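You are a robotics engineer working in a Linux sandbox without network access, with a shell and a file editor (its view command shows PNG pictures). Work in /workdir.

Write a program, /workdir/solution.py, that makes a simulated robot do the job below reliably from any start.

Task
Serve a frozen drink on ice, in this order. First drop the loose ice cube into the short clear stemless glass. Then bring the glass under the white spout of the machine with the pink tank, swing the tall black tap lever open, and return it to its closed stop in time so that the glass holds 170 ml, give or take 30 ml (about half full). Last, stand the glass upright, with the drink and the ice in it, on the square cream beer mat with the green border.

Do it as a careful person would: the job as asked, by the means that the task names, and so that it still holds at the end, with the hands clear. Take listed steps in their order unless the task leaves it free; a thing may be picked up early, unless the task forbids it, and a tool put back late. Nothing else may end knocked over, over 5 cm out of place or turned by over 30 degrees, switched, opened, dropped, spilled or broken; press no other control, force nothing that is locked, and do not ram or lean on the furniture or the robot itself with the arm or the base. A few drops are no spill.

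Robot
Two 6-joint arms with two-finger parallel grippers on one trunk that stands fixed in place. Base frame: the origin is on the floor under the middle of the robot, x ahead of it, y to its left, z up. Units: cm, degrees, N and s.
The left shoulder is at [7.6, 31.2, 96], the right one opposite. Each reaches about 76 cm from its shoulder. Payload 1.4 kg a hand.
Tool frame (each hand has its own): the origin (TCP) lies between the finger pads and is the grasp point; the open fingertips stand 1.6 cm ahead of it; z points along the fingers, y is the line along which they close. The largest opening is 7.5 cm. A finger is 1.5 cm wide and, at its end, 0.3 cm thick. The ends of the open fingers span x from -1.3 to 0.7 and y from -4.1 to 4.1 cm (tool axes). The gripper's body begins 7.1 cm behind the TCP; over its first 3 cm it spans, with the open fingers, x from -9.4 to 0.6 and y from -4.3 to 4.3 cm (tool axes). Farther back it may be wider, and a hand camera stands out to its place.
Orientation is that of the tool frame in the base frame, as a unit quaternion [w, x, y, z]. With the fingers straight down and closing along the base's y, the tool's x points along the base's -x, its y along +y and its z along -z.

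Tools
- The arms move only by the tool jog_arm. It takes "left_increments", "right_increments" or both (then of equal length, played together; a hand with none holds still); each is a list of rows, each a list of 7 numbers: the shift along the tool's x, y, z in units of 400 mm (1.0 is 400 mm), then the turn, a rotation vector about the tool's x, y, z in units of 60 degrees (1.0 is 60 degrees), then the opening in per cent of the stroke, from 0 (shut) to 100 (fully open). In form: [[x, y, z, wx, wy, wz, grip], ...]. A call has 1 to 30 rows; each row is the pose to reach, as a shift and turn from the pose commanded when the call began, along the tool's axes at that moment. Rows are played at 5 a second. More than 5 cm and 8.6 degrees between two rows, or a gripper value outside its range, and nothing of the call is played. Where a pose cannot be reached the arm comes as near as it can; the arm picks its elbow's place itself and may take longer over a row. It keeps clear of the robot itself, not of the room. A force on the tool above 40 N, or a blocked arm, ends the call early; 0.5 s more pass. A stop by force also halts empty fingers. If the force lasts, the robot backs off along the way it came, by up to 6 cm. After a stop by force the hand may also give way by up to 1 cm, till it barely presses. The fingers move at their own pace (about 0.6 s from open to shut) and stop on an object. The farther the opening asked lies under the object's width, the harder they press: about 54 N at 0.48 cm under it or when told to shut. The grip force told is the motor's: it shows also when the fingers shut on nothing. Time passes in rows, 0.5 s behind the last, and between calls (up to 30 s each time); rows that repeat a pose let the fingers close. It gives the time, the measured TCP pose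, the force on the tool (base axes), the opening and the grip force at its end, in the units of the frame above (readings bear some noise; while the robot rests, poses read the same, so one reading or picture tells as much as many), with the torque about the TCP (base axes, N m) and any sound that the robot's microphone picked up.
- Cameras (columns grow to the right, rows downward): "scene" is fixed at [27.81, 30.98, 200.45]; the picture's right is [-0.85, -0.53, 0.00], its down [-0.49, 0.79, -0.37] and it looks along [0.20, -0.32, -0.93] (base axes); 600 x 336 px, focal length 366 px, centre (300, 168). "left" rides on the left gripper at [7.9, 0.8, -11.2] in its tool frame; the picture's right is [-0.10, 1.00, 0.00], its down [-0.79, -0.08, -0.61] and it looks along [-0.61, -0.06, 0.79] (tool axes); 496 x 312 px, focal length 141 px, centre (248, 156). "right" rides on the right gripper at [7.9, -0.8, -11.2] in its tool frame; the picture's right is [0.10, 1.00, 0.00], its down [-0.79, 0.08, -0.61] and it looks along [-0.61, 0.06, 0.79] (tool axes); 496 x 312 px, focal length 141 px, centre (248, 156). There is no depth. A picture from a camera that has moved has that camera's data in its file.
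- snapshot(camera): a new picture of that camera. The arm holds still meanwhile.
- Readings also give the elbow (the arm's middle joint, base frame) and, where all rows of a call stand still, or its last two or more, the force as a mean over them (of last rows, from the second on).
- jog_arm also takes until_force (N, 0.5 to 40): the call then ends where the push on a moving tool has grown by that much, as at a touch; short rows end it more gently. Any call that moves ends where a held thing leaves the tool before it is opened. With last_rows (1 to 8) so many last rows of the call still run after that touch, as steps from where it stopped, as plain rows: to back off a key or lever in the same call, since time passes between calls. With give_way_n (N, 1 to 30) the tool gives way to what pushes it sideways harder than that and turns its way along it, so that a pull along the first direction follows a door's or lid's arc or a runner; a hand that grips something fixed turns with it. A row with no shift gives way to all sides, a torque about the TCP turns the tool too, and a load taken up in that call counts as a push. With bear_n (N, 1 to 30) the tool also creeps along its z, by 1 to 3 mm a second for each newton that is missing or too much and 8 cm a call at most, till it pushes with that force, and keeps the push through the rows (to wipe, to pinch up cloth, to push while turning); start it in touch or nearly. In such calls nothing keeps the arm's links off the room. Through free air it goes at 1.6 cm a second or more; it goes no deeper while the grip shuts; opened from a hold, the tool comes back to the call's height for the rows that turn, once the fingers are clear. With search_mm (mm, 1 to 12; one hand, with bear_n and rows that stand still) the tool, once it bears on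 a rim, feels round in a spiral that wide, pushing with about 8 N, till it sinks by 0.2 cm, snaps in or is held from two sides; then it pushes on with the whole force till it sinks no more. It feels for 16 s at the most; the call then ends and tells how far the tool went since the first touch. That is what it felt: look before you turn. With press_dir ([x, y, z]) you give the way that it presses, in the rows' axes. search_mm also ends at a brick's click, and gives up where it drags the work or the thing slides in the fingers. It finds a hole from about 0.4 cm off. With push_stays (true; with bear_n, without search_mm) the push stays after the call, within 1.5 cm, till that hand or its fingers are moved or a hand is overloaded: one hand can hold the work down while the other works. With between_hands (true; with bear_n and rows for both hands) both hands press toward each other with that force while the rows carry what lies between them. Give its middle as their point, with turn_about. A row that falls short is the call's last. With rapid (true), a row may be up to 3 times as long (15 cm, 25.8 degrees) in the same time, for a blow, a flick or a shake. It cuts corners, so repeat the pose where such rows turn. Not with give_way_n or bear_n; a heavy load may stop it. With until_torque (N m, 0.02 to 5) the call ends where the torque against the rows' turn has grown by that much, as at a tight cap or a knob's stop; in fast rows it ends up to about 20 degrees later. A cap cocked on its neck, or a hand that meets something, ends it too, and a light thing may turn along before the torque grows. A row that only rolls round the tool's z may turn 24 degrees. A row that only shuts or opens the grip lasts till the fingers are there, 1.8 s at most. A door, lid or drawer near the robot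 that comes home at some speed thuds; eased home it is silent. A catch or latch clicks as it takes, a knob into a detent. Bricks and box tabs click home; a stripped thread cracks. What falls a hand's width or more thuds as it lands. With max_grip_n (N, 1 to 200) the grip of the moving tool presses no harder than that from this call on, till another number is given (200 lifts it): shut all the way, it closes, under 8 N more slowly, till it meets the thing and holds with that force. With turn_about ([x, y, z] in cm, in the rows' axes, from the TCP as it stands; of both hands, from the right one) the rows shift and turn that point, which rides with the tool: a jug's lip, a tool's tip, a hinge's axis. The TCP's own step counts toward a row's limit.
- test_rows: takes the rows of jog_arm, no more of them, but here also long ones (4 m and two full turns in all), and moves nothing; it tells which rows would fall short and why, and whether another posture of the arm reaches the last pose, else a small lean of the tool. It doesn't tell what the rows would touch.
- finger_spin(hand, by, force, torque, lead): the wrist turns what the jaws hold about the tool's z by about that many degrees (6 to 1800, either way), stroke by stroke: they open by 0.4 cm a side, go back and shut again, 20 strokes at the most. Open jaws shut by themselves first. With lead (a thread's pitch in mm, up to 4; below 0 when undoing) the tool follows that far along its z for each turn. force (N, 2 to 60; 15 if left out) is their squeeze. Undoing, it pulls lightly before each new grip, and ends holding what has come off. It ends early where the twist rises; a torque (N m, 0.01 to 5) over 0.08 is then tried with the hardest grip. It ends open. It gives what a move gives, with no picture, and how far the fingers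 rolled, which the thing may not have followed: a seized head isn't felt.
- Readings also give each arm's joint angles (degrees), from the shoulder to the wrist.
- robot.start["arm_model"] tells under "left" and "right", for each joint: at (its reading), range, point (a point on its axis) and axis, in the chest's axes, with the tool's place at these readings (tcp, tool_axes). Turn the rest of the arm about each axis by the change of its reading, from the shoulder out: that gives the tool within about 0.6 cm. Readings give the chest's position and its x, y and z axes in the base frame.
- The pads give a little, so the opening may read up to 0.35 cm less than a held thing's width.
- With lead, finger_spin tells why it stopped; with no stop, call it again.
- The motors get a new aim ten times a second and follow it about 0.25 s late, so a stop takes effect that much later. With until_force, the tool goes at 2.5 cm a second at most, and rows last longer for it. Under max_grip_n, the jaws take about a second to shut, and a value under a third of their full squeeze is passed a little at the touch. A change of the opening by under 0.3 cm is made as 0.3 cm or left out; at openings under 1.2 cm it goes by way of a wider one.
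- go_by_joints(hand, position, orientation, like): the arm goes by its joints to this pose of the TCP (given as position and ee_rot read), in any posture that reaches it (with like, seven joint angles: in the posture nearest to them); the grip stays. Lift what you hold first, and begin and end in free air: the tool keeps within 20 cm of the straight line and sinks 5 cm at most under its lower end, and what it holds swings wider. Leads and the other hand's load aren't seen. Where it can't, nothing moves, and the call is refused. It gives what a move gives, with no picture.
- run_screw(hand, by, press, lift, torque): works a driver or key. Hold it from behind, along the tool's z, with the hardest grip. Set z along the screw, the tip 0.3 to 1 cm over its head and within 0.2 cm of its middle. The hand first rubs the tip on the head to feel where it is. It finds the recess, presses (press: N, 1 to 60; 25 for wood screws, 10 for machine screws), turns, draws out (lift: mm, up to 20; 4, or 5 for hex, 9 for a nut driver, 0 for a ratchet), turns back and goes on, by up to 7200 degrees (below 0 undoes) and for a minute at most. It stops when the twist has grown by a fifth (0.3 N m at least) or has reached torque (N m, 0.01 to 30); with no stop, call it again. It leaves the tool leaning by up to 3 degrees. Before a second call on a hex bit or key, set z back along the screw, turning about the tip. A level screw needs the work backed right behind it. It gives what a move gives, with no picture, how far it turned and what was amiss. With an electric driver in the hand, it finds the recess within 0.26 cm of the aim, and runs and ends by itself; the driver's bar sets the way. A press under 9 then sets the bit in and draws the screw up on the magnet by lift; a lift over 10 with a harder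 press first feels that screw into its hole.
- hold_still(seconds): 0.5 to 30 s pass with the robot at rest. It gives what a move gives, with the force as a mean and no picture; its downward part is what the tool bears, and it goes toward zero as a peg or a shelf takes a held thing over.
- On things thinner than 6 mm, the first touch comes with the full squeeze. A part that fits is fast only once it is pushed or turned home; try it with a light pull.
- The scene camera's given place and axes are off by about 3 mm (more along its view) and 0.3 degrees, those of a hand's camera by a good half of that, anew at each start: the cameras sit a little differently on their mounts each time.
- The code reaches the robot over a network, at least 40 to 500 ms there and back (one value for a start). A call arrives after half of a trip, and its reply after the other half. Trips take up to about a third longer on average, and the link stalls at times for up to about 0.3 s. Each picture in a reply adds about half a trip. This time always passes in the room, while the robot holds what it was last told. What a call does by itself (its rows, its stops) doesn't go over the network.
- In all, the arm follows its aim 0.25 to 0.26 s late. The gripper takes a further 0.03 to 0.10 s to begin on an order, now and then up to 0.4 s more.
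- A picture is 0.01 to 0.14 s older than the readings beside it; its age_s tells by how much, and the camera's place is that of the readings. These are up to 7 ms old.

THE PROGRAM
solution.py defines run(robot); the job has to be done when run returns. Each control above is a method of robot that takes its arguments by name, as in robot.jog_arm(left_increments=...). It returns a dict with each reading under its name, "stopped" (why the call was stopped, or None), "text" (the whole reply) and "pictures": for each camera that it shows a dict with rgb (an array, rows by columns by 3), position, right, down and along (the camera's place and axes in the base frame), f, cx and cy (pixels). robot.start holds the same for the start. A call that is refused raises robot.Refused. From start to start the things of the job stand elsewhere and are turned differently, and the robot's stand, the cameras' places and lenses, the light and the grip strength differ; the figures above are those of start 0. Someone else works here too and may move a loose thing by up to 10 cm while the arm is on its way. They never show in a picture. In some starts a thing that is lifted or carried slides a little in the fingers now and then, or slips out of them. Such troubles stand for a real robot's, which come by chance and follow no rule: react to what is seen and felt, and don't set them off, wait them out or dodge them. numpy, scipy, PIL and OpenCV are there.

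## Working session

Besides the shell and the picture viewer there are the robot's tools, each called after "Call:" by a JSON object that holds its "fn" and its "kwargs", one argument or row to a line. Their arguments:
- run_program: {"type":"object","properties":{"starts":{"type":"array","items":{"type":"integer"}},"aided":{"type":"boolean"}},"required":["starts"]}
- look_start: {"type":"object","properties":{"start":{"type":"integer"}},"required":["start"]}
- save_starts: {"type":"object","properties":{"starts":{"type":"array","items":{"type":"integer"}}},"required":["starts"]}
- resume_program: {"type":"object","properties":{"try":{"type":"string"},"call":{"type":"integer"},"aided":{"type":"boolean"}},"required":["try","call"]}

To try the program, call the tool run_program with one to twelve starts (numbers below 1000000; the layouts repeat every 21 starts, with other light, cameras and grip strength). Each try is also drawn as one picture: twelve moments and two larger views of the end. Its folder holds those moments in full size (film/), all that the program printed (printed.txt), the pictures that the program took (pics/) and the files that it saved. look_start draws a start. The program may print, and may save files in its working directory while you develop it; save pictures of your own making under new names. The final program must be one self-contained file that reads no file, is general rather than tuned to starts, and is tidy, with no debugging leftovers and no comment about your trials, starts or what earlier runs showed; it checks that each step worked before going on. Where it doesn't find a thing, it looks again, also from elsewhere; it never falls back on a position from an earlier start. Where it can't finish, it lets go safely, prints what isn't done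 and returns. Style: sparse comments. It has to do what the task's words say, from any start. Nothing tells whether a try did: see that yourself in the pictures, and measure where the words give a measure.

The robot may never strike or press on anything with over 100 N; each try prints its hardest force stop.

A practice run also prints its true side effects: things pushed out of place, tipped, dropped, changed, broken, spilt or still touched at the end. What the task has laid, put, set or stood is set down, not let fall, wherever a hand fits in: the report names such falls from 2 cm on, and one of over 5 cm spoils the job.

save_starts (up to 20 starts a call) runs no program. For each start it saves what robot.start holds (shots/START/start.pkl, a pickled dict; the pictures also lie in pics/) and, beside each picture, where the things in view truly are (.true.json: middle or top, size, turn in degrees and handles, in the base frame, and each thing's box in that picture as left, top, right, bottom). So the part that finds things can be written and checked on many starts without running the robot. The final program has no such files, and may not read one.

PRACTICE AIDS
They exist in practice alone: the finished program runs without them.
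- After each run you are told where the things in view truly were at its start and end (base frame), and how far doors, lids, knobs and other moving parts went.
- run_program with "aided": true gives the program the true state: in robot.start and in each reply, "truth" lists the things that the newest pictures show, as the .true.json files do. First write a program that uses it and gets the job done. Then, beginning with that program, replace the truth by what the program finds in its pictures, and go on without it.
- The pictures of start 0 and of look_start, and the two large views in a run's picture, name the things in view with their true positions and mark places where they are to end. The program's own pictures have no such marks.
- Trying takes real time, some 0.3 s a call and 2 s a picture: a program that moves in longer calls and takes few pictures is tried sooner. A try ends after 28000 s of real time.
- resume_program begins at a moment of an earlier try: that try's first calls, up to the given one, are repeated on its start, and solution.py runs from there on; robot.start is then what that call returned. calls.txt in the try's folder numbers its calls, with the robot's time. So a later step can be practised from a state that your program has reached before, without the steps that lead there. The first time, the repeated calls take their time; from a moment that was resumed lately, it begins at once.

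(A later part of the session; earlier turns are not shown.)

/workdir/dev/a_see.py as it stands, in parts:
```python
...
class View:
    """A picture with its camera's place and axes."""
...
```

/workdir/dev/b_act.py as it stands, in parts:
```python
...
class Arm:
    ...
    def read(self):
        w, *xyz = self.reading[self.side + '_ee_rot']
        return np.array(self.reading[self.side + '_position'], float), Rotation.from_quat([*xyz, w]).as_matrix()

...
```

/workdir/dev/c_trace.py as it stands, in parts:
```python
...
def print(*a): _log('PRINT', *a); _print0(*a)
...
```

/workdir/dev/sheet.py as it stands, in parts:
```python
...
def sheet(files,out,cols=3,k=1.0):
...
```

View /workdir/runs/014_start2/film.png

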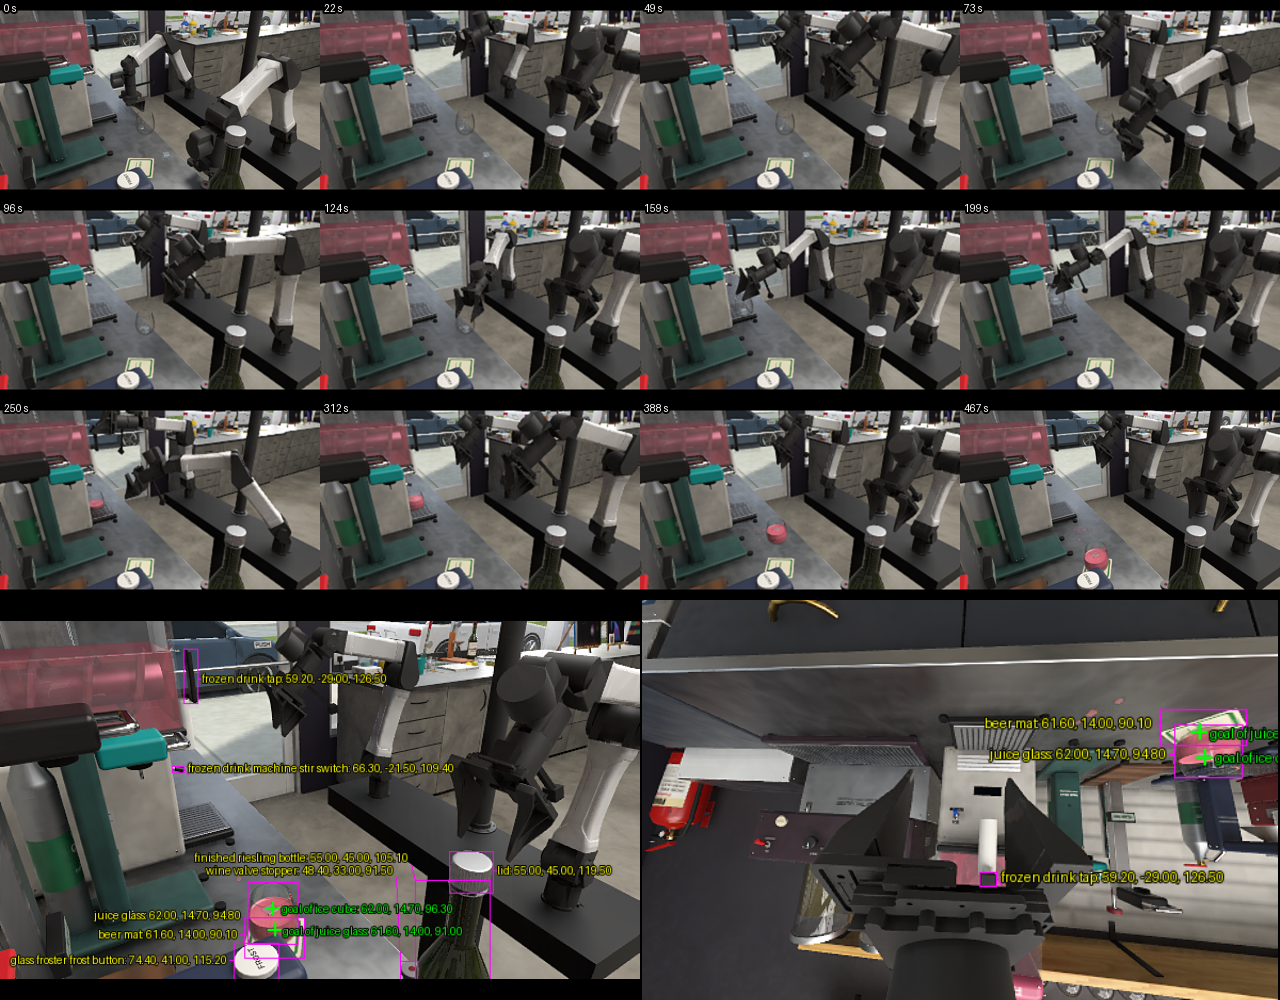

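```bash
cd /workdir && sed -n '331,$p' runs/014_start2/trace.txt | sed 's/<_run.*//' | grep -v 'TRUE cube' | cut -c1-170; ls runs/014_start2 runs/014_start2/pics | head -60; cat dev/sheet.py dev/crop.py
```

```text
#183 t336 r [ 62.4 -29.8 103.7] [-0.2 20.5 -0.1] trim [-0.2  1.  -0.7] w 7.42 F [-0.5, 0.0, 0.7] reach<take_glass<move_aside<serve
#184 t338 r [ 62.3 -29.7 103.5] [ 0.1 20.9  0. ] trim [-0.3  1.1 -0.9] w 7.42 F [1.6, -0.5, 1.3] reach<take_glass<move_aside<serve
#185 t340 r [ 62.3 -29.7 101.1] [ 0.1 21.1  0. ] trim [-0.3  1.1 -0.9] w 7.42 F [-2.2, -0.5, 1.0] reach<take_glass<move_aside<serve
#186 t341 r [ 62.3 -29.7 101. ] [ 0.1 21.1  0. ] trim [-0.4  1.1 -1.1] w 7.42 F [1.7, -0.2, 2.6] reach<take_glass<move_aside<serve
#187 t343 r [ 62.3 -29.7 100.8] [ 0.2 21.1 -0. ] trim [-0.4  1.1 -1.1] w 6.69 F [1.3, -0.9, 2.2] grip<take_glass<move_aside<serve
      TRUE glass [62.7, -29.8, 97.6] 1 None
#188 t345 r [ 62.2 -29.7 101. ] [ 0.2 22.1 -0. ] trim [-0.4  1.1 -1.1] w 6.69 F [-3.5, -0.7, -3.9] reach<hold_glass<carry<move_aside<serve
      TRUE glass [62.4, -29.8, 97.7] 3 None
#189 t346 r [ 61.9 -29.7 101.1] [ 0.2 23.6 -0.1] trim [-0.4  1.1  0.3] w 6.69 F [5.4, 0.2, -2.6] reach<hold_glass<carry<move_aside<serve
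      TRUE glass [62.3, -29.8, 97.7] 3 None
#190 t348 r [ 61.9 -29.6 101.2] [ 0.2 23.6  0.1] trim [-0.2  1.1  1.6] w 6.69 F [8.9, -1.6, -2.3] reach<hold_glass<carry<move_aside<serve
      TRUE glass [62.3, -29.7, 98.0] 2 None
#191 t349 r [ 61.8 -29.7 101.4] [ 0.5 23.3  0.1] trim [0.1 1.  2.8] w 6.69 F [3.8, -0.1, -3.7] reach<hold_glass<carry<move_aside<serve
      TRUE glass [62.6, -29.7, 98.6] 1 None
#192 t351 r [ 62.1 -29.6 102.1] [ 0.6 21.9 -0. ] trim [0.4 1.  3.8] w 6.69 F [1.8, 0.8, -2.9] reach<hold_glass<carry<move_aside<serve
      TRUE glass [61.3, -12.9, 99.6] 2 None
#193 t355 r [ 60.8 -13.  103.1] [17.6 21.3 -1.8] trim [0.4 1.  3.8] w 6.69 F [-5.0, -0.8, -4.7] reach<hold_glass<carry<move_aside<serve
      TRUE glass [61.4, -12.8, 99.4] 1 None
#194 t357 r [ 60.8 -12.9 102.9] [17.5 20.1 -1. ] trim [0.1 1.1 3.3] w 6.69 F [2.3, 0.5, -2.2] reach<hold_glass<carry<move_aside<serve
      TRUE glass [61.1, -12.7, 98.9] 0 None
#195 t358 r [ 60.6 -12.8 102.5] [17.8 20.9 -0.3] trim [-0.3  1.1  3. ] w 6.69 F [4.8, 1.9, -2.1] reach<hold_glass<carry<move_aside<serve
      TRUE glass [61.0, -12.7, 96.8] 1 None
#196 t360 r [ 60.4 -12.8 100.3] [17.8 20.4 -0.2] trim [-0.3  1.1  3. ] w 6.69 F [0.7, 0.6, -1.1] reach<hold_glass<carry<move_aside<serve
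      TRUE glass [61.0, -12.7, 96.1] 0 None
#197 t361 r [ 60.4 -12.8  99.6] [17.5 20.9  0.3] trim [-0.3  1.1  2.3] w 6.69 F [-0.1, 0.2, -1.4] reach<hold_glass<carry<move_aside<serve
      TRUE glass [54.2, -0.2, 94.7] 1 None
#198 t366 r [53.6 -0.  98.3] [32.4 21.7 -0.7] trim [-0.3  1.1  2.3] w 6.69 F [2.5, 1.3, -2.7] reach<hold_glass<carry<move_aside<serve
      TRUE glass [53.3, 0.2, 95.8] 1 None
#199 t367 r [52.7  0.3 99.5] [33.2 21.  -0.7] trim [-1.3  1.2  3.4] w 6.69 F [8.2, 4.7, -2.9] reach<hold_glass<carry<move_aside<serve
      TRUE glass [53.1, 0.1, 95.1] 1 None
#200 t369 r [52.5  0.2 98.6] [33.1 21.1 -0.6] trim [-1.3  1.2  3.4] w 6.69 F [3.0, 1.0, -2.2] reach<hold_glass<set_down<move_aside<serve
      TRUE glass [54.0, 0.5, 94.7] 2 None
#201 t373 r [53.2  0.7 98.1] [30.2 18.9 -0.4] trim [-1.3  1.2  0. ] w 6.69 F [2.4, 0.1, 2.9] hold_glass<set_down<move_aside<serve
      TRUE glass [55.1, 0.6, 94.7] 2 None
#202 t374 r [54.5  0.4 98.1] [28.5 18.2 -0.7] trim [0. 0. 0.] w 6.69 F [-4.5, -1.9, -1.0] set_down<move_aside<serve
      TRUE glass [55.4, 0.6, 94.6] 0 None
#203 t376 r [54.7  0.2 98.2] [28.1 18.1 -0.7] trim [0. 0. 0.] w 7.49 F [-4.1, -1.6, 0.2] grip<set_down<move_aside<serve
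#204 t378 r [ 55.    0.3 100.4] [27.9 18.5 -0.8] trim [0. 0. 0.] w 7.49 F [0.6, 0.2, -4.3] set_down<move_aside<serve
#205 t380 r [ 49.9  -3.  101.8] [27.4 18.1 -0.9] trim [0. 0. 0.] w 7.49 F [4.6, 2.6, 0.7] set_down<move_aside<serve
#206 t381 r [ 51.3  -3.2 103.2] [25.  16.3 -1.3] trim [0. 0. 0.] w 7.49 F [-4.0, -1.7, -0.2] travel<park<use<take_glass<serve
#207 t384 r [ 39.1 -10.1 107. ] [28.6 28.1 -0.7] trim [0. 0. 0.] w 7.49 F [3.1, 2.4, 2.7] travel<park<use<take_glass<serve
#208 t388 r [ 36.7 -32.9 110.6] [-8.9 48.3  0.4] trim [0. 0. 0.] w 7.49 F [-3.1, 0.5, -6.8] travel<park<use<take_glass<serve
#209 t392 l [ 43.9   5.6 107.9] [-32.1  40.1   0.2] trim [0. 0. 0.] w 7.46 F [-2.9, 2.7, -3.7] travel<sight_glass<take_glass<serve
   #211 snap left
      look l twist [ 0.3 -1.7 -1.4] rise 0.71 sight_glass<take_glass<serve
      find_drink 0.82 [55.85  0.77 90.37] | 0.82 [55.88  0.75 90.34] (0.1s)
#212 t396 l [ 47.2   5.7 108.2] [-30.3  39.4   0.5] trim [0. 0. 0.] w 7.46 F [-1.4, -1.3, -0.8] travel<sight_glass<take_glass<serve
   #214 snap left
      look l twist [ 0.6 -1.7 -1.2] rise 0.71 sight_glass<take_glass<serve
      find_drink 0.82 [55.91  1.   90.36] | 0.82 [55.58  1.22 90.8 ] (0.2s)
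#215 t401 l [ 54.2   1.7 102.6] [-30.2  37.    0.5] trim [0. 0. 0.] w 7.46 F [-5.6, 2.7, -2.2] travel<hover<take_glass<serve
   #217 snap left
      look l twist [ 0.7 -1.6 -1. ] rise 0.59 hover<take_glass<serve
      refine 0.78 [55.9   0.91 90.3 ]
      refine 0.78 [55.93  0.95 90.3 ]
#218 t406 l [ 56.    0.8 100.1] [-30.2  25.5   0.2] trim [0. 0. 0.] w 7.46 F [2.5, -2.1, 0.4] reach<take_glass<serve
#219 t407 l [ 55.9   1.  100.2] [-30.1  25.1   0. ] trim [-0.   0.2  0.3] w 7.46 F [3.9, -2.9, 0.0] reach<take_glass<serve
#220 t408 l [ 55.9   1.  100.2] [-30.1  25.1   0. ] trim [0.  0.2 0.6] w 7.46 F [2.0, -2.1, -0.8] reach<take_glass<serve
#221 t410 l [ 55.9   1.1 100.3] [-30.1  25.2   0. ] trim [0.  0.2 0.9] w 7.46 F [-0.3, -0.2, -3.0] reach<take_glass<serve
#222 t411 l [ 56.    1.  100.8] [-30.1  24.8   0. ] trim [0.  0.1 1.1] w 7.46 F [1.3, -0.3, -1.9] reach<take_glass<serve
#223 t413 l [56.   1.  99.7] [-30.1  23.7  -0. ] trim [0.  0.1 1.1] w 7.46 F [5.4, -3.6, 2.2] reach<take_glass<serve
#224 t414 l [55.9  1.  98.3] [-30.5  24.2  -0.2] trim [-0.   0.1 -0.5] w 7.46 F [3.3, -3.0, 2.6] reach<take_glass<serve
#225 t416 l [55.9  1.  97.7] [-30.4  25.1   0.1] trim [-0.   0.1 -0.9] w 7.46 F [-5.3, 2.9, -0.6] reach<take_glass<serve
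      TRUE glass [55.5, 0.7, 94.6] 0 None
#226 t418 l [55.9  1.  97.7] [-30.4  25.   -0. ] trim [-0.   0.1 -0.9] w 7.1 F [-4.2, 1.6, 0.2] grip<take_glass<serve
      TRUE glass [55.3, 0.8, 94.6] 0 None
#227 t419 l [55.7  1.1 97.8] [-30.3  26.3   0.2] trim [-0.   0.1 -0.9] w 7.1 F [-1.8, 1.5, -2.7] reach<hold_glass<carry<serve
      TRUE glass [55.0, 1.0, 94.7] 1 None
#228 t421 l [55.5  1.3 97.9] [-30.2  28.1   0.1] trim [0.2 0.  0.6] w 7.1 F [-0.7, -0.2, -3.9] reach<hold_glass<carry<serve
      TRUE glass [55.1, 1.0, 94.7] 1 None
#229 t423 l [55.5  1.2 98. ] [-30.2  27.8   0.1] trim [ 0.6 -0.3  1.9] w 7.1 F [5.5, -2.2, -2.5] reach<hold_glass<carry<serve
      TRUE glass [55.5, 0.9, 95.1] 0 None
#230 t424 l [55.8  1.  98.5] [-29.9  26.3   0.2] trim [ 0.9 -0.5  3.2] w 7.1 F [-0.7, 2.2, -6.4] reach<hold_glass<carry<serve
      TRUE glass [55.6, 0.7, 95.5] 1 None
#231 t426 l [56.   1.  98.9] [-30.1  25.6   0.1] trim [ 1.  -0.5  4. ] w 7.1 F [3.8, -1.9, -5.6] reach<hold_glass<carry<serve
      TRUE glass [58.0, 14.2, 96.7] 3 None
#232 t430 l [58.3 14.6 99.9] [-16.2  24.7  -1.7] trim [ 1.  -0.5  4. ] w 7.1 F [3.3, -2.5, -4.9] reach<hold_glass<carry<serve
      TRUE glass [57.9, 14.7, 96.2] 2 None
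#233 t431 l [58.2 15.2 99.4] [-15.8  25.3  -0.8] trim [ 1.  -0.1  3.6] w 7.1 F [2.4, -1.8, -3.4] reach<hold_glass<carry<serve
      TRUE glass [57.9, 14.8, 96.2] 2 None
   #235 snap left
      look l twist [ 0.9 -1.4 -1.2] rise 0.59 sight_mat<serve
      find_mat 0.54 [ 62.04  14.1   90.   -32.5 ] | 0.42 [ 60.65  15.12  89.96 -31.5 ] (0.5s)
   #238 snap right
      look r twist [0.  1.6 1. ] rise -0.72 sight_mat<serve
      find_mat 0.65 [ 61.42  14.89  89.34 -32.  ] | 0.65 [ 61.34  14.79  89.41 -32.  ] (0.6s)
      TRUE glass [57.9, 15.0, 96.2] 2 None
#239 t440 l [58.2 15.3 99.4] [-15.5  25.5  -0.6] trim [ 1.  -0.1  3.6] w 7.1 F [4.1, -0.8, -3.1] reach<hold_glass<carry<serve
      TRUE glass [60.8, 14.8, 97.0] 3 None
#240 t442 l [ 61.1  15.2 100.1] [-15.1  23.9  -0.6] trim [ 1.  -0.1  3.6] w 7.1 F [-9.1, 1.5, -5.3] reach<hold_glass<carry<serve
      TRUE glass [61.1, 14.7, 96.3] 2 None
#241 t443 l [61.4 15.  99.4] [-15.3  25.2  -0.5] trim [ 1.3 -0.3  2.9] w 7.1 F [-6.2, 1.7, -3.8] reach<hold_glass<carry<serve
      TRUE glass [61.3, 14.7, 95.9] 2 None
#242 t445 l [61.6 14.9 99. ] [-15.2  24.8  -0.2] trim [ 1.3 -0.3  2.9] w 7.1 F [1.0, -0.3, -1.2] reach<hold_glass<set_down<serve
      TRUE glass [61.2, 14.8, 95.1] 2 None
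#243 t446 l [61.4 14.9 98.2] [-15.2  25.1  -0.3] trim [ 1.2 -0.3  2.3] w 7.1 F [1.0, -0.1, -1.6] reach<hold_glass<set_down<serve
      TRUE glass [62.0, 14.7, 94.8] 0 None
      TRUE mat [61.6, 14.0, 90.1] 0 None
#244 t449 l [62.3 14.7 97.8] [-15.   24.4   0.1] trim [ 1.2 -0.3  0. ] w 7.1 F [-6.2, 2.0, 0.1] hold_glass<set_down<serve
#245 t451 l [62.3 14.7 97.8] [-15.2  24.2   0.1] trim [0. 0. 0.] w 7.1 F [2.4, -0.9, 0.0] set_down<serve
#246 t452 l [62.3 14.7 97.9] [-14.9  24.    0.1] trim [0. 0. 0.] w 7.49 F [2.9, -0.3, -0.1] grip<set_down<serve
#247 t454 l [62.3 14.7 99.9] [-14.9  24.8   0.3] trim [0. 0. 0.] w 7.49 F [-0.6, 0.2, -2.5] set_down<serve
#248 t456 l [ 56.7  16.3 101.5] [-14.9  24.7   0.4] trim [0. 0. 0.] w 7.49 F [8.3, -1.9, 0.8] set_down<serve
#249 t458 l [ 51.8  17.5 107.8] [-15.1  39.6   0.4] trim [0. 0. 0.] w 7.49 F [-3.1, 1.7, -3.5] travel<sight_glass<serve
   #251 snap left
      look l twist [ 0.6 -1.8 -1.5] rise 0.59 sight_glass<serve
      find_drink 0.82 [62.25 14.79 90.47] | 0.64 [63.01 14.47 90.64] (0.2s)
      find_mat 0.58 [ 62.54  13.98  89.62 -31.5 ] | 0.37 [ 63.68  14.61  89.03 -32.  ] (0.6s)
#252 t464 l [ 41.8  20.3 107.7] [-14.8  29.7   0.2] trim [0. 0. 0.] w 7.49 F [3.6, -1.0, 3.9] travel<park<make_safe
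#253 t466 l [ 36.7  33.  110.9] [ 6.3 49.   0. ] trim [0. 0. 0.] w 7.49 F [-2.5, -2.8, -4.2] travel<park<make_safe
PRINT Served about 173 ml on ice.
runs/014_start2:
calls.txt
film
film.png
pics
printed.txt
solution.py
trace.txt
views.pkl

runs/014_start2/pics:
000_left.json
000_left.png
000_right.json
000_right.png
000_scene.json
000_scene.png
006_left.json
006_left.png
013_right.json
013_right.png
017_right.json
017_right.png
022_left.json
022_left.png
027_right.json
027_right.png
033_left.json
033_left.png
037_left.json
037_left.png
042_left.json
042_left.png
046_left.json
046_left.png
057_left.json
057_left.png
065_left.json
065_left.png
071_right.json
071_right.png
075_right.json
075_right.png
110_right.json
110_right.png
113_right.json
113_right.png
142_right.json
142_right.png
147_right.json
147_right.png
156_left.json
156_left.png
157_left.json
157_left.png
161_left.json
161_left.png
163_left.json
163_left.png
165_left.json
import sys,cv2,glob,numpy as np
def sheet(files,out,cols=3,k=1.0):
    ims=[]
    for f in files:
        im=cv2.imread(f) if isinstance(f,str) else f
        if isinstance(f,str):
            if 'scene' not in f and 'film' not in f: im=im[::-1,::-1].copy()
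        im=cv2.resize(im,None,fx=k,fy=k,interpolation=cv2.INTER_CUBIC)
        if isinstance(f,str): cv2.putText(im,f.split('/')[-1][:-4],(5,18),0,0.55,(0,255,255),2)
        ims.append(im)
    H=max(i.shape[0] for i in ims); W=max(i.shape[1] for i in ims)
    ims=[cv2.copyMakeBorder(i,0,H-i.shape[0],0,W-i.shape[1],0) for i in ims]
    while len(ims)%cols: ims.append(np.zeros_like(ims[0]))
    cv2.imwrite(out,np.vstack([np.hstack(ims[i:i+cols]) for i in range(0,len(ims),cols)]))
if __name__=='__main__':
    sheet(sys.argv[4:],sys.argv[1],int(sys.argv[2]),float(sys.argv[3]))
import cv2,numpy as np,json,sys
def things(s,c):
    return {t['name']:t for t in json.load(open(f'/workdir/shots/{s}/pics/000_{c}.true.json'))['things']}
if __name__=='__main__':
    ims=[]
    for s in [15,14,4,3,7,20,11,33]:
        t=things(s,'scene')['juice glass']['box']
        im=cv2.imread(f'/workdir/shots/{s}/pics/000_scene.png')
        cx,cy=(t[0]+t[2])//2,(t[1]+t[3])//2
        im=cv2.copyMakeBorder(im,50,50,50,50,0)
        ims.append(cv2.resize(im[cy+50-42:cy+50+42,cx+50-36:cx+50+36],None,fx=5,fy=5,interpolation=cv2.INTER_CUBIC))
    cv2.imwrite('/workdir/out/a.png',np.vstack([np.hstack(ims[:4]),np.hstack(ims[4:])]))
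```

```bash
cd /workdir && ls runs/014_start2/film; python3 dev/sheet.py out/a.png 2 1.5 runs/014_start2/pics/157_left.png runs/014_start2/pics/165_left.png runs/014_start2/pics/142_right.png runs/014_start2/pics/147_right.png; python3 dev/sheet.py out/b.png 2 1.2 $(ls runs/014_start2/film/*.png | sed -n '7,8p')
```

```text
00_0s.png
01_22s.png
02_49s.png
03_73s.png
04_96s.png
05_124s.png
06_159s.png
07_199s.png
08_250s.png
09_312s.png
10_388s.png
11_467s.png
```

View /workdir/out/a.png

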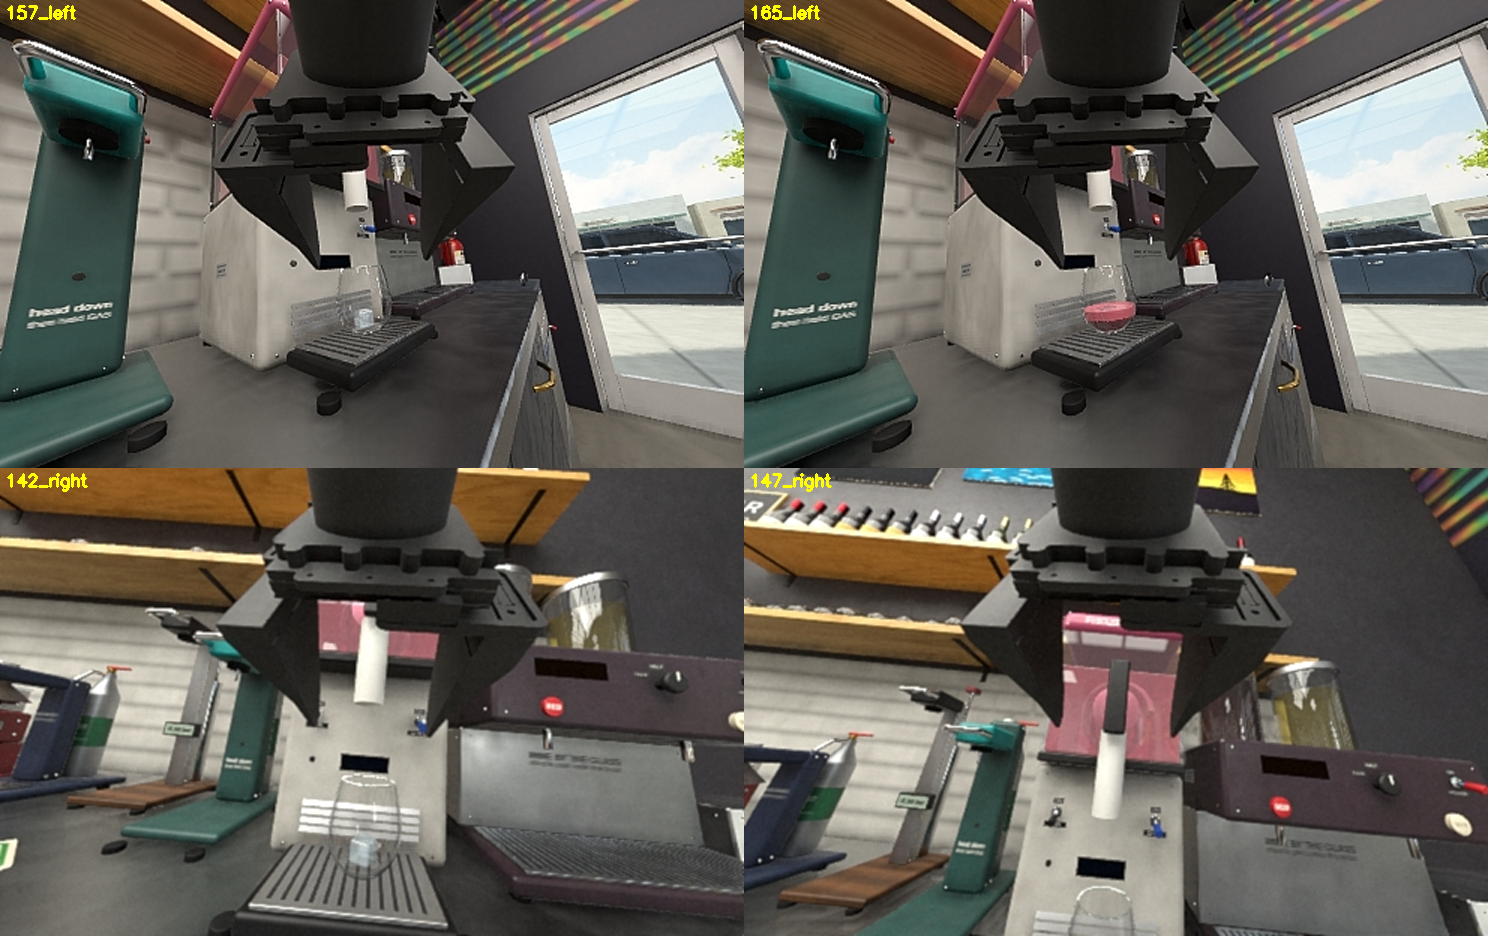

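View /workdir/out/b.png

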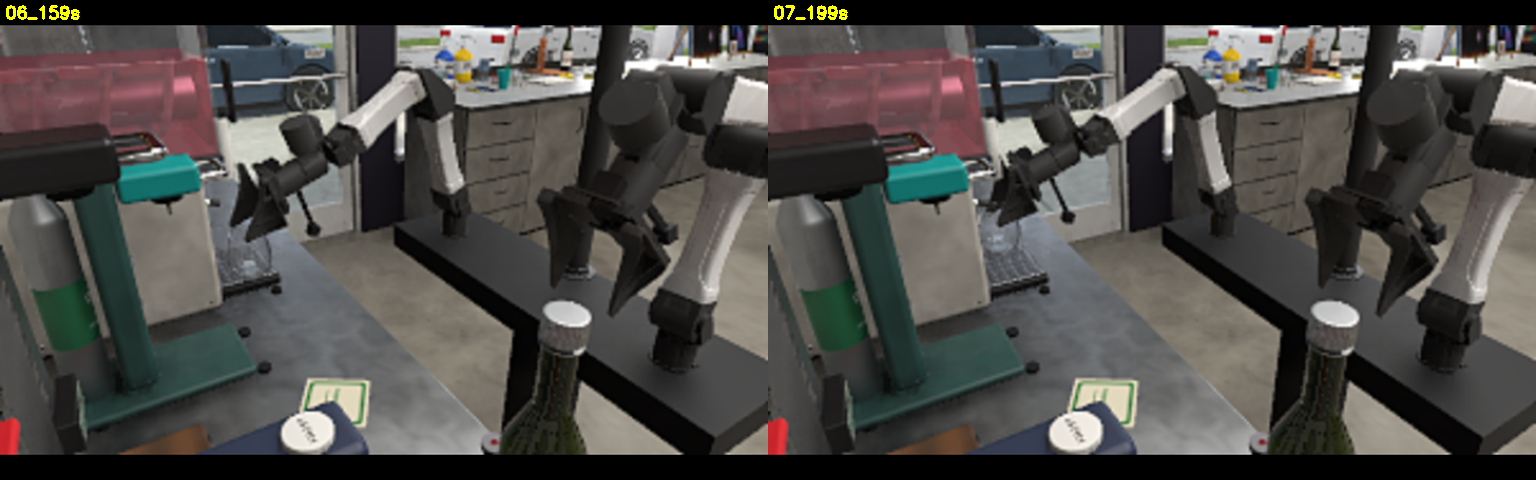

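```bash
cd /workdir && cat > dev/v.py <<'E'
import pickle,sys,cv2,numpy as np
sys.path.insert(0,'/workdir')
import importlib.util
def load():
    src=open('/workdir/dev/a_see.py').read()+open('/workdir/dev/b_act.py').read()
    import types; m=types.ModuleType('S'); exec(compile(src,'S','exec'),m.__dict__); return m
S=load()
np.set_printoptions(precision=2,suppress=True,linewidth=200)
def views(run):
    import glob
    return pickle.load(open(glob.glob(f'/workdir/runs/{run}*/views.pkl')[0],'rb'))
def crop(v,x0,x1,y0,y1,k=4,gamma=1.0,grid=10,marks=()):
    im=v['pic']['rgb'][...,::-1]
    im=(255*(im/255.)**gamma).astype(np.uint8)
    im=cv2.resize(im[y0:y1,x0:x1],None,fx=k,fy=k,interpolation=cv2.INTER_CUBIC)
    if grid:
        for x in range((x0//grid+1)*grid,x1,grid):
            cv2.line(im,(int((x-x0+.5)*k),0),(int((x-x0+.5)*k),6),(0,255,255),1)
            if x%(2*grid)==0: cv2.putText(im,str(x),(int((x-x0+.5)*k)-12,18),0,0.4,(0,255,255),1)
        for y in range((y0//grid+1)*grid,y1,grid):
            cv2.line(im,(0,int((y-y0+.5)*k)),(6,int((y-y0+.5)*k)),(0,255,255),1)
            if y%(2*grid)==0: cv2.putText(im,str(y),(8,int((y-y0+.5)*k)+4),0,0.4,(0,255,255),1)
    for u,w in marks: cv2.circle(im,(int((u-x0+.5)*k),int((w-y0+.5)*k)),2,(0,255,0),-1)
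    return im
E
cd dev && python3 - <<'E'
from v import *
V=views('014')
for i,v in enumerate(V): print(i,v['n'],v['side'],v['width'],v['who'][:30])
E
```

```text
0 5 left 7.49 survey<_run_code<_run_module_a
1 10 right 7.49 survey<_run_code<_run_module_a
2 13 right 7.49 sight_machine<survey<_run_code
3 17 left 7.49 survey<_run_code<_run_module_a
4 21 right 7.49 locate<locate_glass<add_ice<_r
5 25 left 7.49 locate<locate_ice<add_ice<_run
6 28 left 7.49 sight_glass<add_ice<_run_code<
7 32 left 4.99 sight_ice<take_ice<add_ice<_ru
8 35 left 4.99 sight_ice<take_ice<add_ice<_ru
9 43 left 2.34 hover<add_ice<_run_code<_run_m
10 49 left 7.46 sight_glass<add_ice<_run_code<
11 54 right 7.49 sight_glass<take_glass<bring_t
12 57 right 7.49 hover<take_glass<bring_to_spou
13 85 right 7.49 sight_glass<take_glass<bring_t
14 88 right 7.49 hover<take_glass<bring_to_spou
15 113 right 7.49 sight_glass<bring_to_spout<_ru
16 117 right 7.49 sight_machine<take_lever<fill<
17 125 left 7.46 fill<_run_code<_run_module_as_
18 126 left 7.46 gauge<fill<_run_code<_run_modu
19 129 left 7.46 gauge<pour<fill<_run_code<_run
20 131 left 7.46 gauge<pour<fill<_run_code<_run
21 133 left 7.46 gauge<pour<fill<_run_code<_run
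22 136 left 7.46 gauge<pour<fill<_run_code<_run
23 138 left 7.46 gauge<pour<fill<_run_code<_run
24 140 left 7.46 gauge<pour<fill<_run_code<_run
25 143 left 7.46 gauge<pour<fill<_run_code<_run
26 145 left 7.46 gauge<pour<fill<_run_code<_run
27 147 left 7.46 gauge<pour<fill<_run_code<_run
28 149 left 7.46 gauge<pour<fill<_run_code<_run
29 151 left 7.46 gauge<pour<fill<_run_code<_run
30 153 left 7.46 gauge<pour<fill<_run_code<_run
31 155 left 7.46 gauge<pour<fill<_run_code<_run
32 159 left 7.46 gauge<fill<_run_code<_run_modu
33 163 left 7.46 gauge<fill<_run_code<_run_modu
34 170 left 7.46 locate<locate_mat<serve<_run_c
35 173 left 7.46 free_spot<move_aside<serve<_ru
36 177 right 7.42 sight_glass<take_glass<move_as
37 180 right 7.42 hover<take_glass<move_aside<se
38 211 left 7.46 sight_glass<take_glass<serve<_
39 214 left 7.46 sight_glass<take_glass<serve<_
40 217 left 7.46 hover<take_glass<serve<_run_co
41 235 left 7.1 sight_mat<serve<_run_code<_run
42 238 right 7.49 sight_mat<serve<_run_code<_run
43 251 left 7.49 sight_glass<serve<_run_code<_r
```

```bash
cd /workdir/dev && python3 - <<'E'
from v import *
V=views('014')
cv2.imwrite('../out/a.png',np.vstack([crop(V[i],130,370,115,270,4,0.45) for i in (18,9)]))
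cv2.imwrite('../out/b.png',np.hstack([crop(V[i],200,300,20,250,4,1) for i in (2,15,16,18)]))
E
```

```text
(no output)
```

View /workdir/out/a.png

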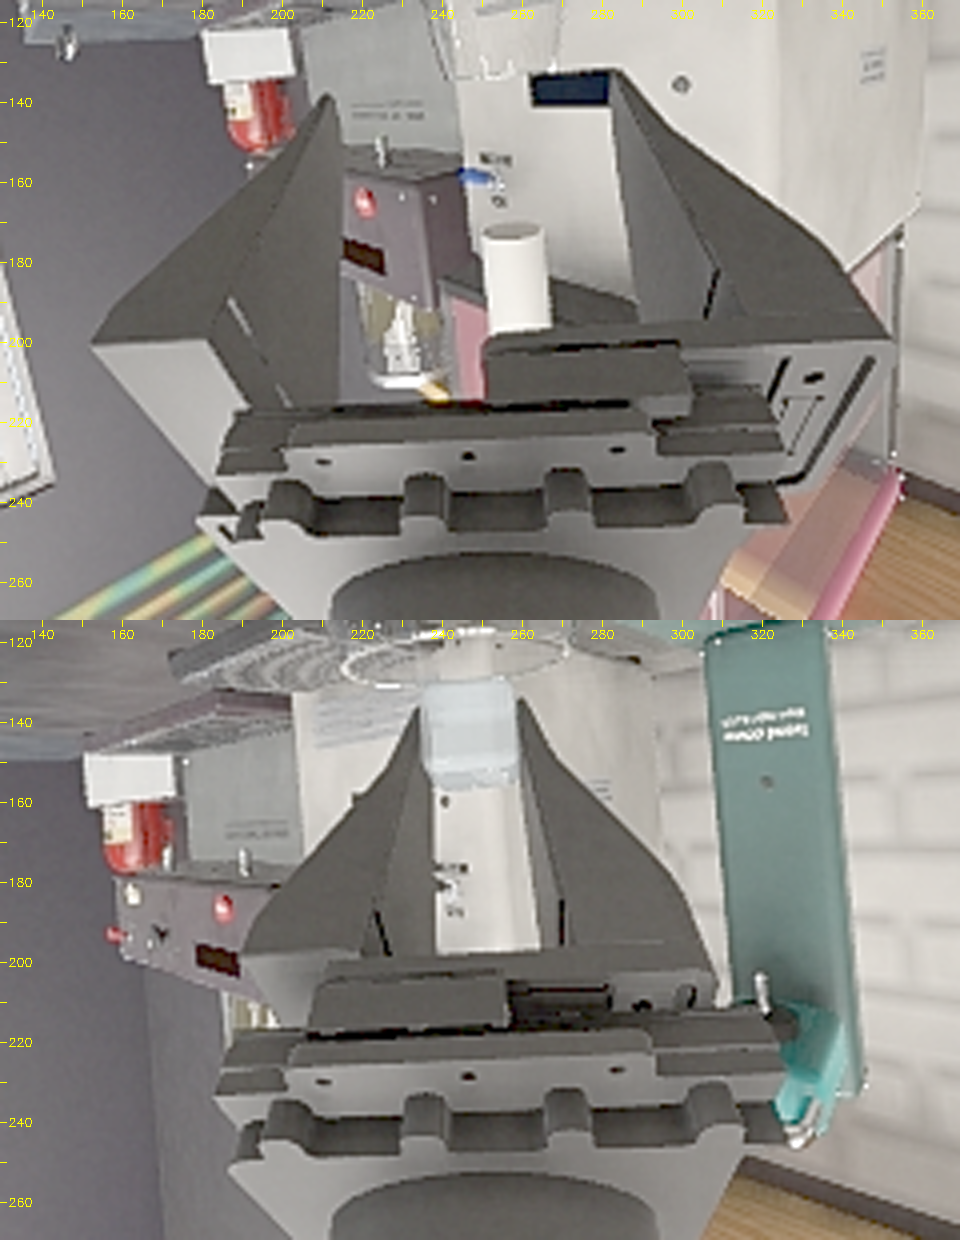

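View /workdir/out/b.png

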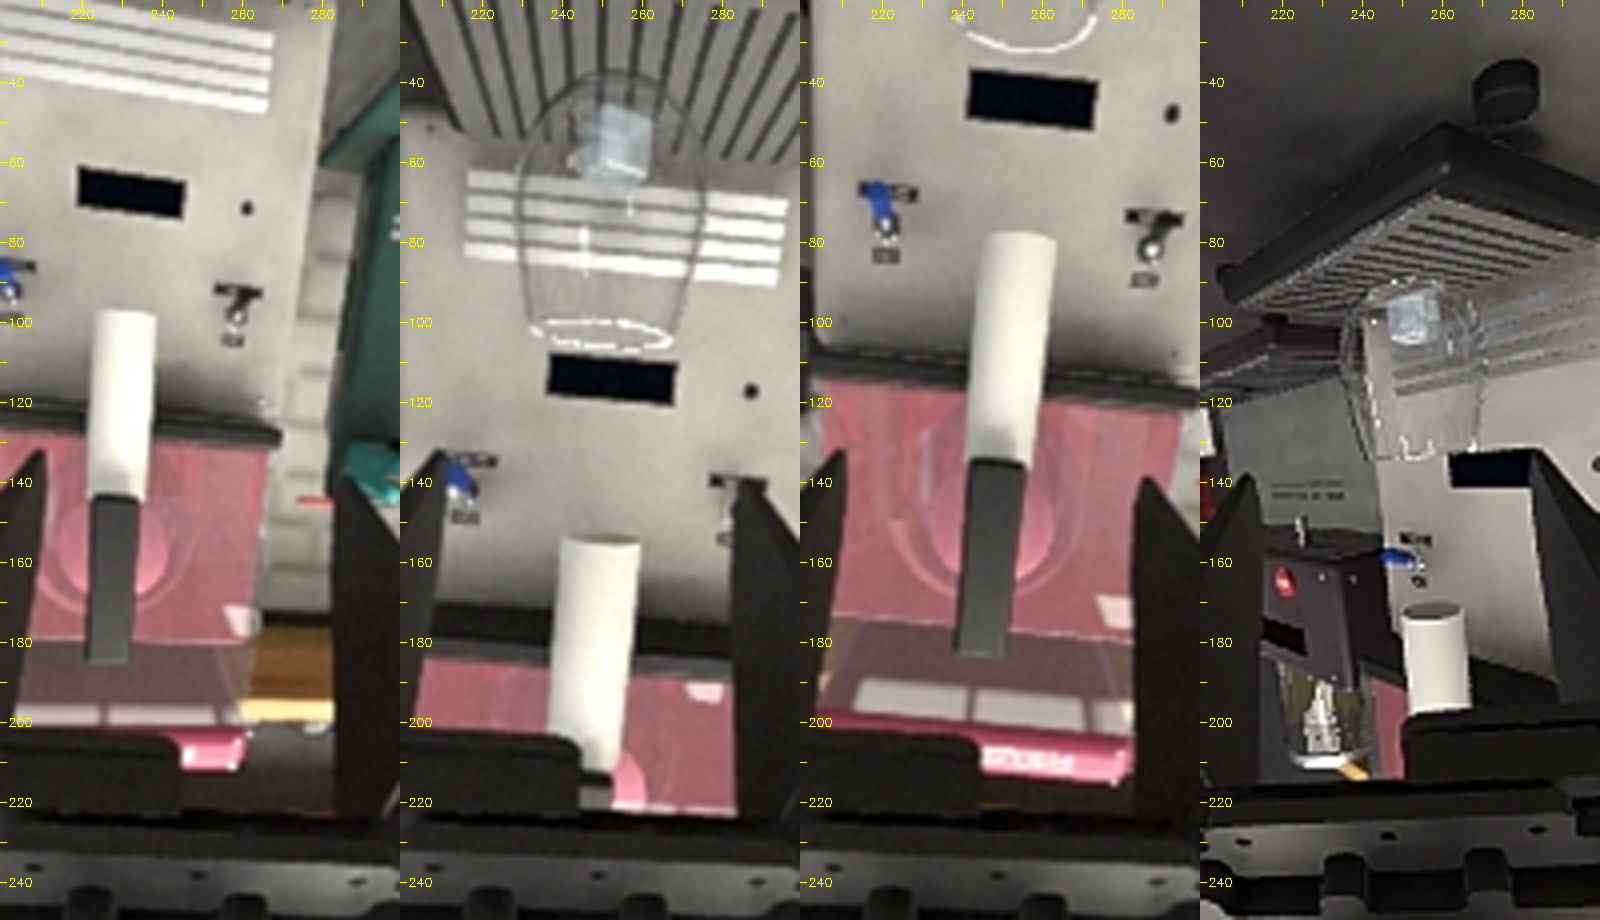

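```bash
cd /workdir/dev && python3 - <<'E'
from v import *
V=views('014')
def ray(i,u,w):
    v=S.View(V[i]['pic']); d=np.array([(u-v.centre[0])/v.f,(w-v.centre[1])/v.f,1])@v.axes; return v.eye,d/np.linalg.norm(d)
def tri(rs):
    A=sum(np.eye(3)-np.outer(d,d) for e,d in rs); b=sum((np.eye(3)-np.outer(d,d))@e for e,d in rs); return np.linalg.solve(A,b)
for i,u,w,x in ((2,231,97.5,60.2),(15,249.5,154,62),(16,254.5,78,60.2),(18,257.5,172,62)):
    e,d=ray(i,u,w); print(e+d*(x-e[0])/d[0])
def tray(i,u,w,sgn):
    e,d=ray(i,u,w); p,R=V[i]['pose']; e=(e-p)@R; d=d@R; e[1]-=sgn*V[i]['width']/2; return e,d
for name,a,b,sg in (('tipL',(211,138),(233.5,137),-1),('cornerL',(152.5,200.5),(190,198),-1),('cornerR',(352.5,200),(309,202),1),('slotR',(307,194),(270,195),1),('slotRtip',(309,181),(270,184),1),('innerbaseL',(214,217),(239,199),-1)):
    print(name,tri([tray(18,*a,sg),tray(9,*b,sg)]))
E
```

```text
[ 60.2  -28.91 111.81]
[ 62.   -28.96 111.09]
[ 60.2  -28.84 111.04]
[ 62.   -27.95 110.85]
tipL [ 0.06 -0.48  2.7 ]
cornerL [ 0.44 -2.65 -5.57]
cornerR [ 0.25  2.45 -6.23]
slotR [-0.37  0.28 -5.15]
slotRtip [ 0.7   0.29 -5.01]
innerbaseL [-1.23  0.73 -5.38]
```

```bash
cd /workdir/dev && grep 'TRUE cube' ../runs/014_start2/trace.txt | tail -3; python3 - <<'E'
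from v import *
from sheet import sheet
V=views('014')
ims=[V[i]['pic']['rgb'][::-1,::-1,::-1].copy() for i in (41,43,34,38)]
sheet(ims,'../out/a.png',2,1.6)
E
```

```text
      TRUE cube [61.6, 13.9, 95.9] 92 None
      TRUE cube [61.4, 14.0, 95.1] 92 None
      TRUE cube [62.0, 13.8, 94.8] 92 None
```

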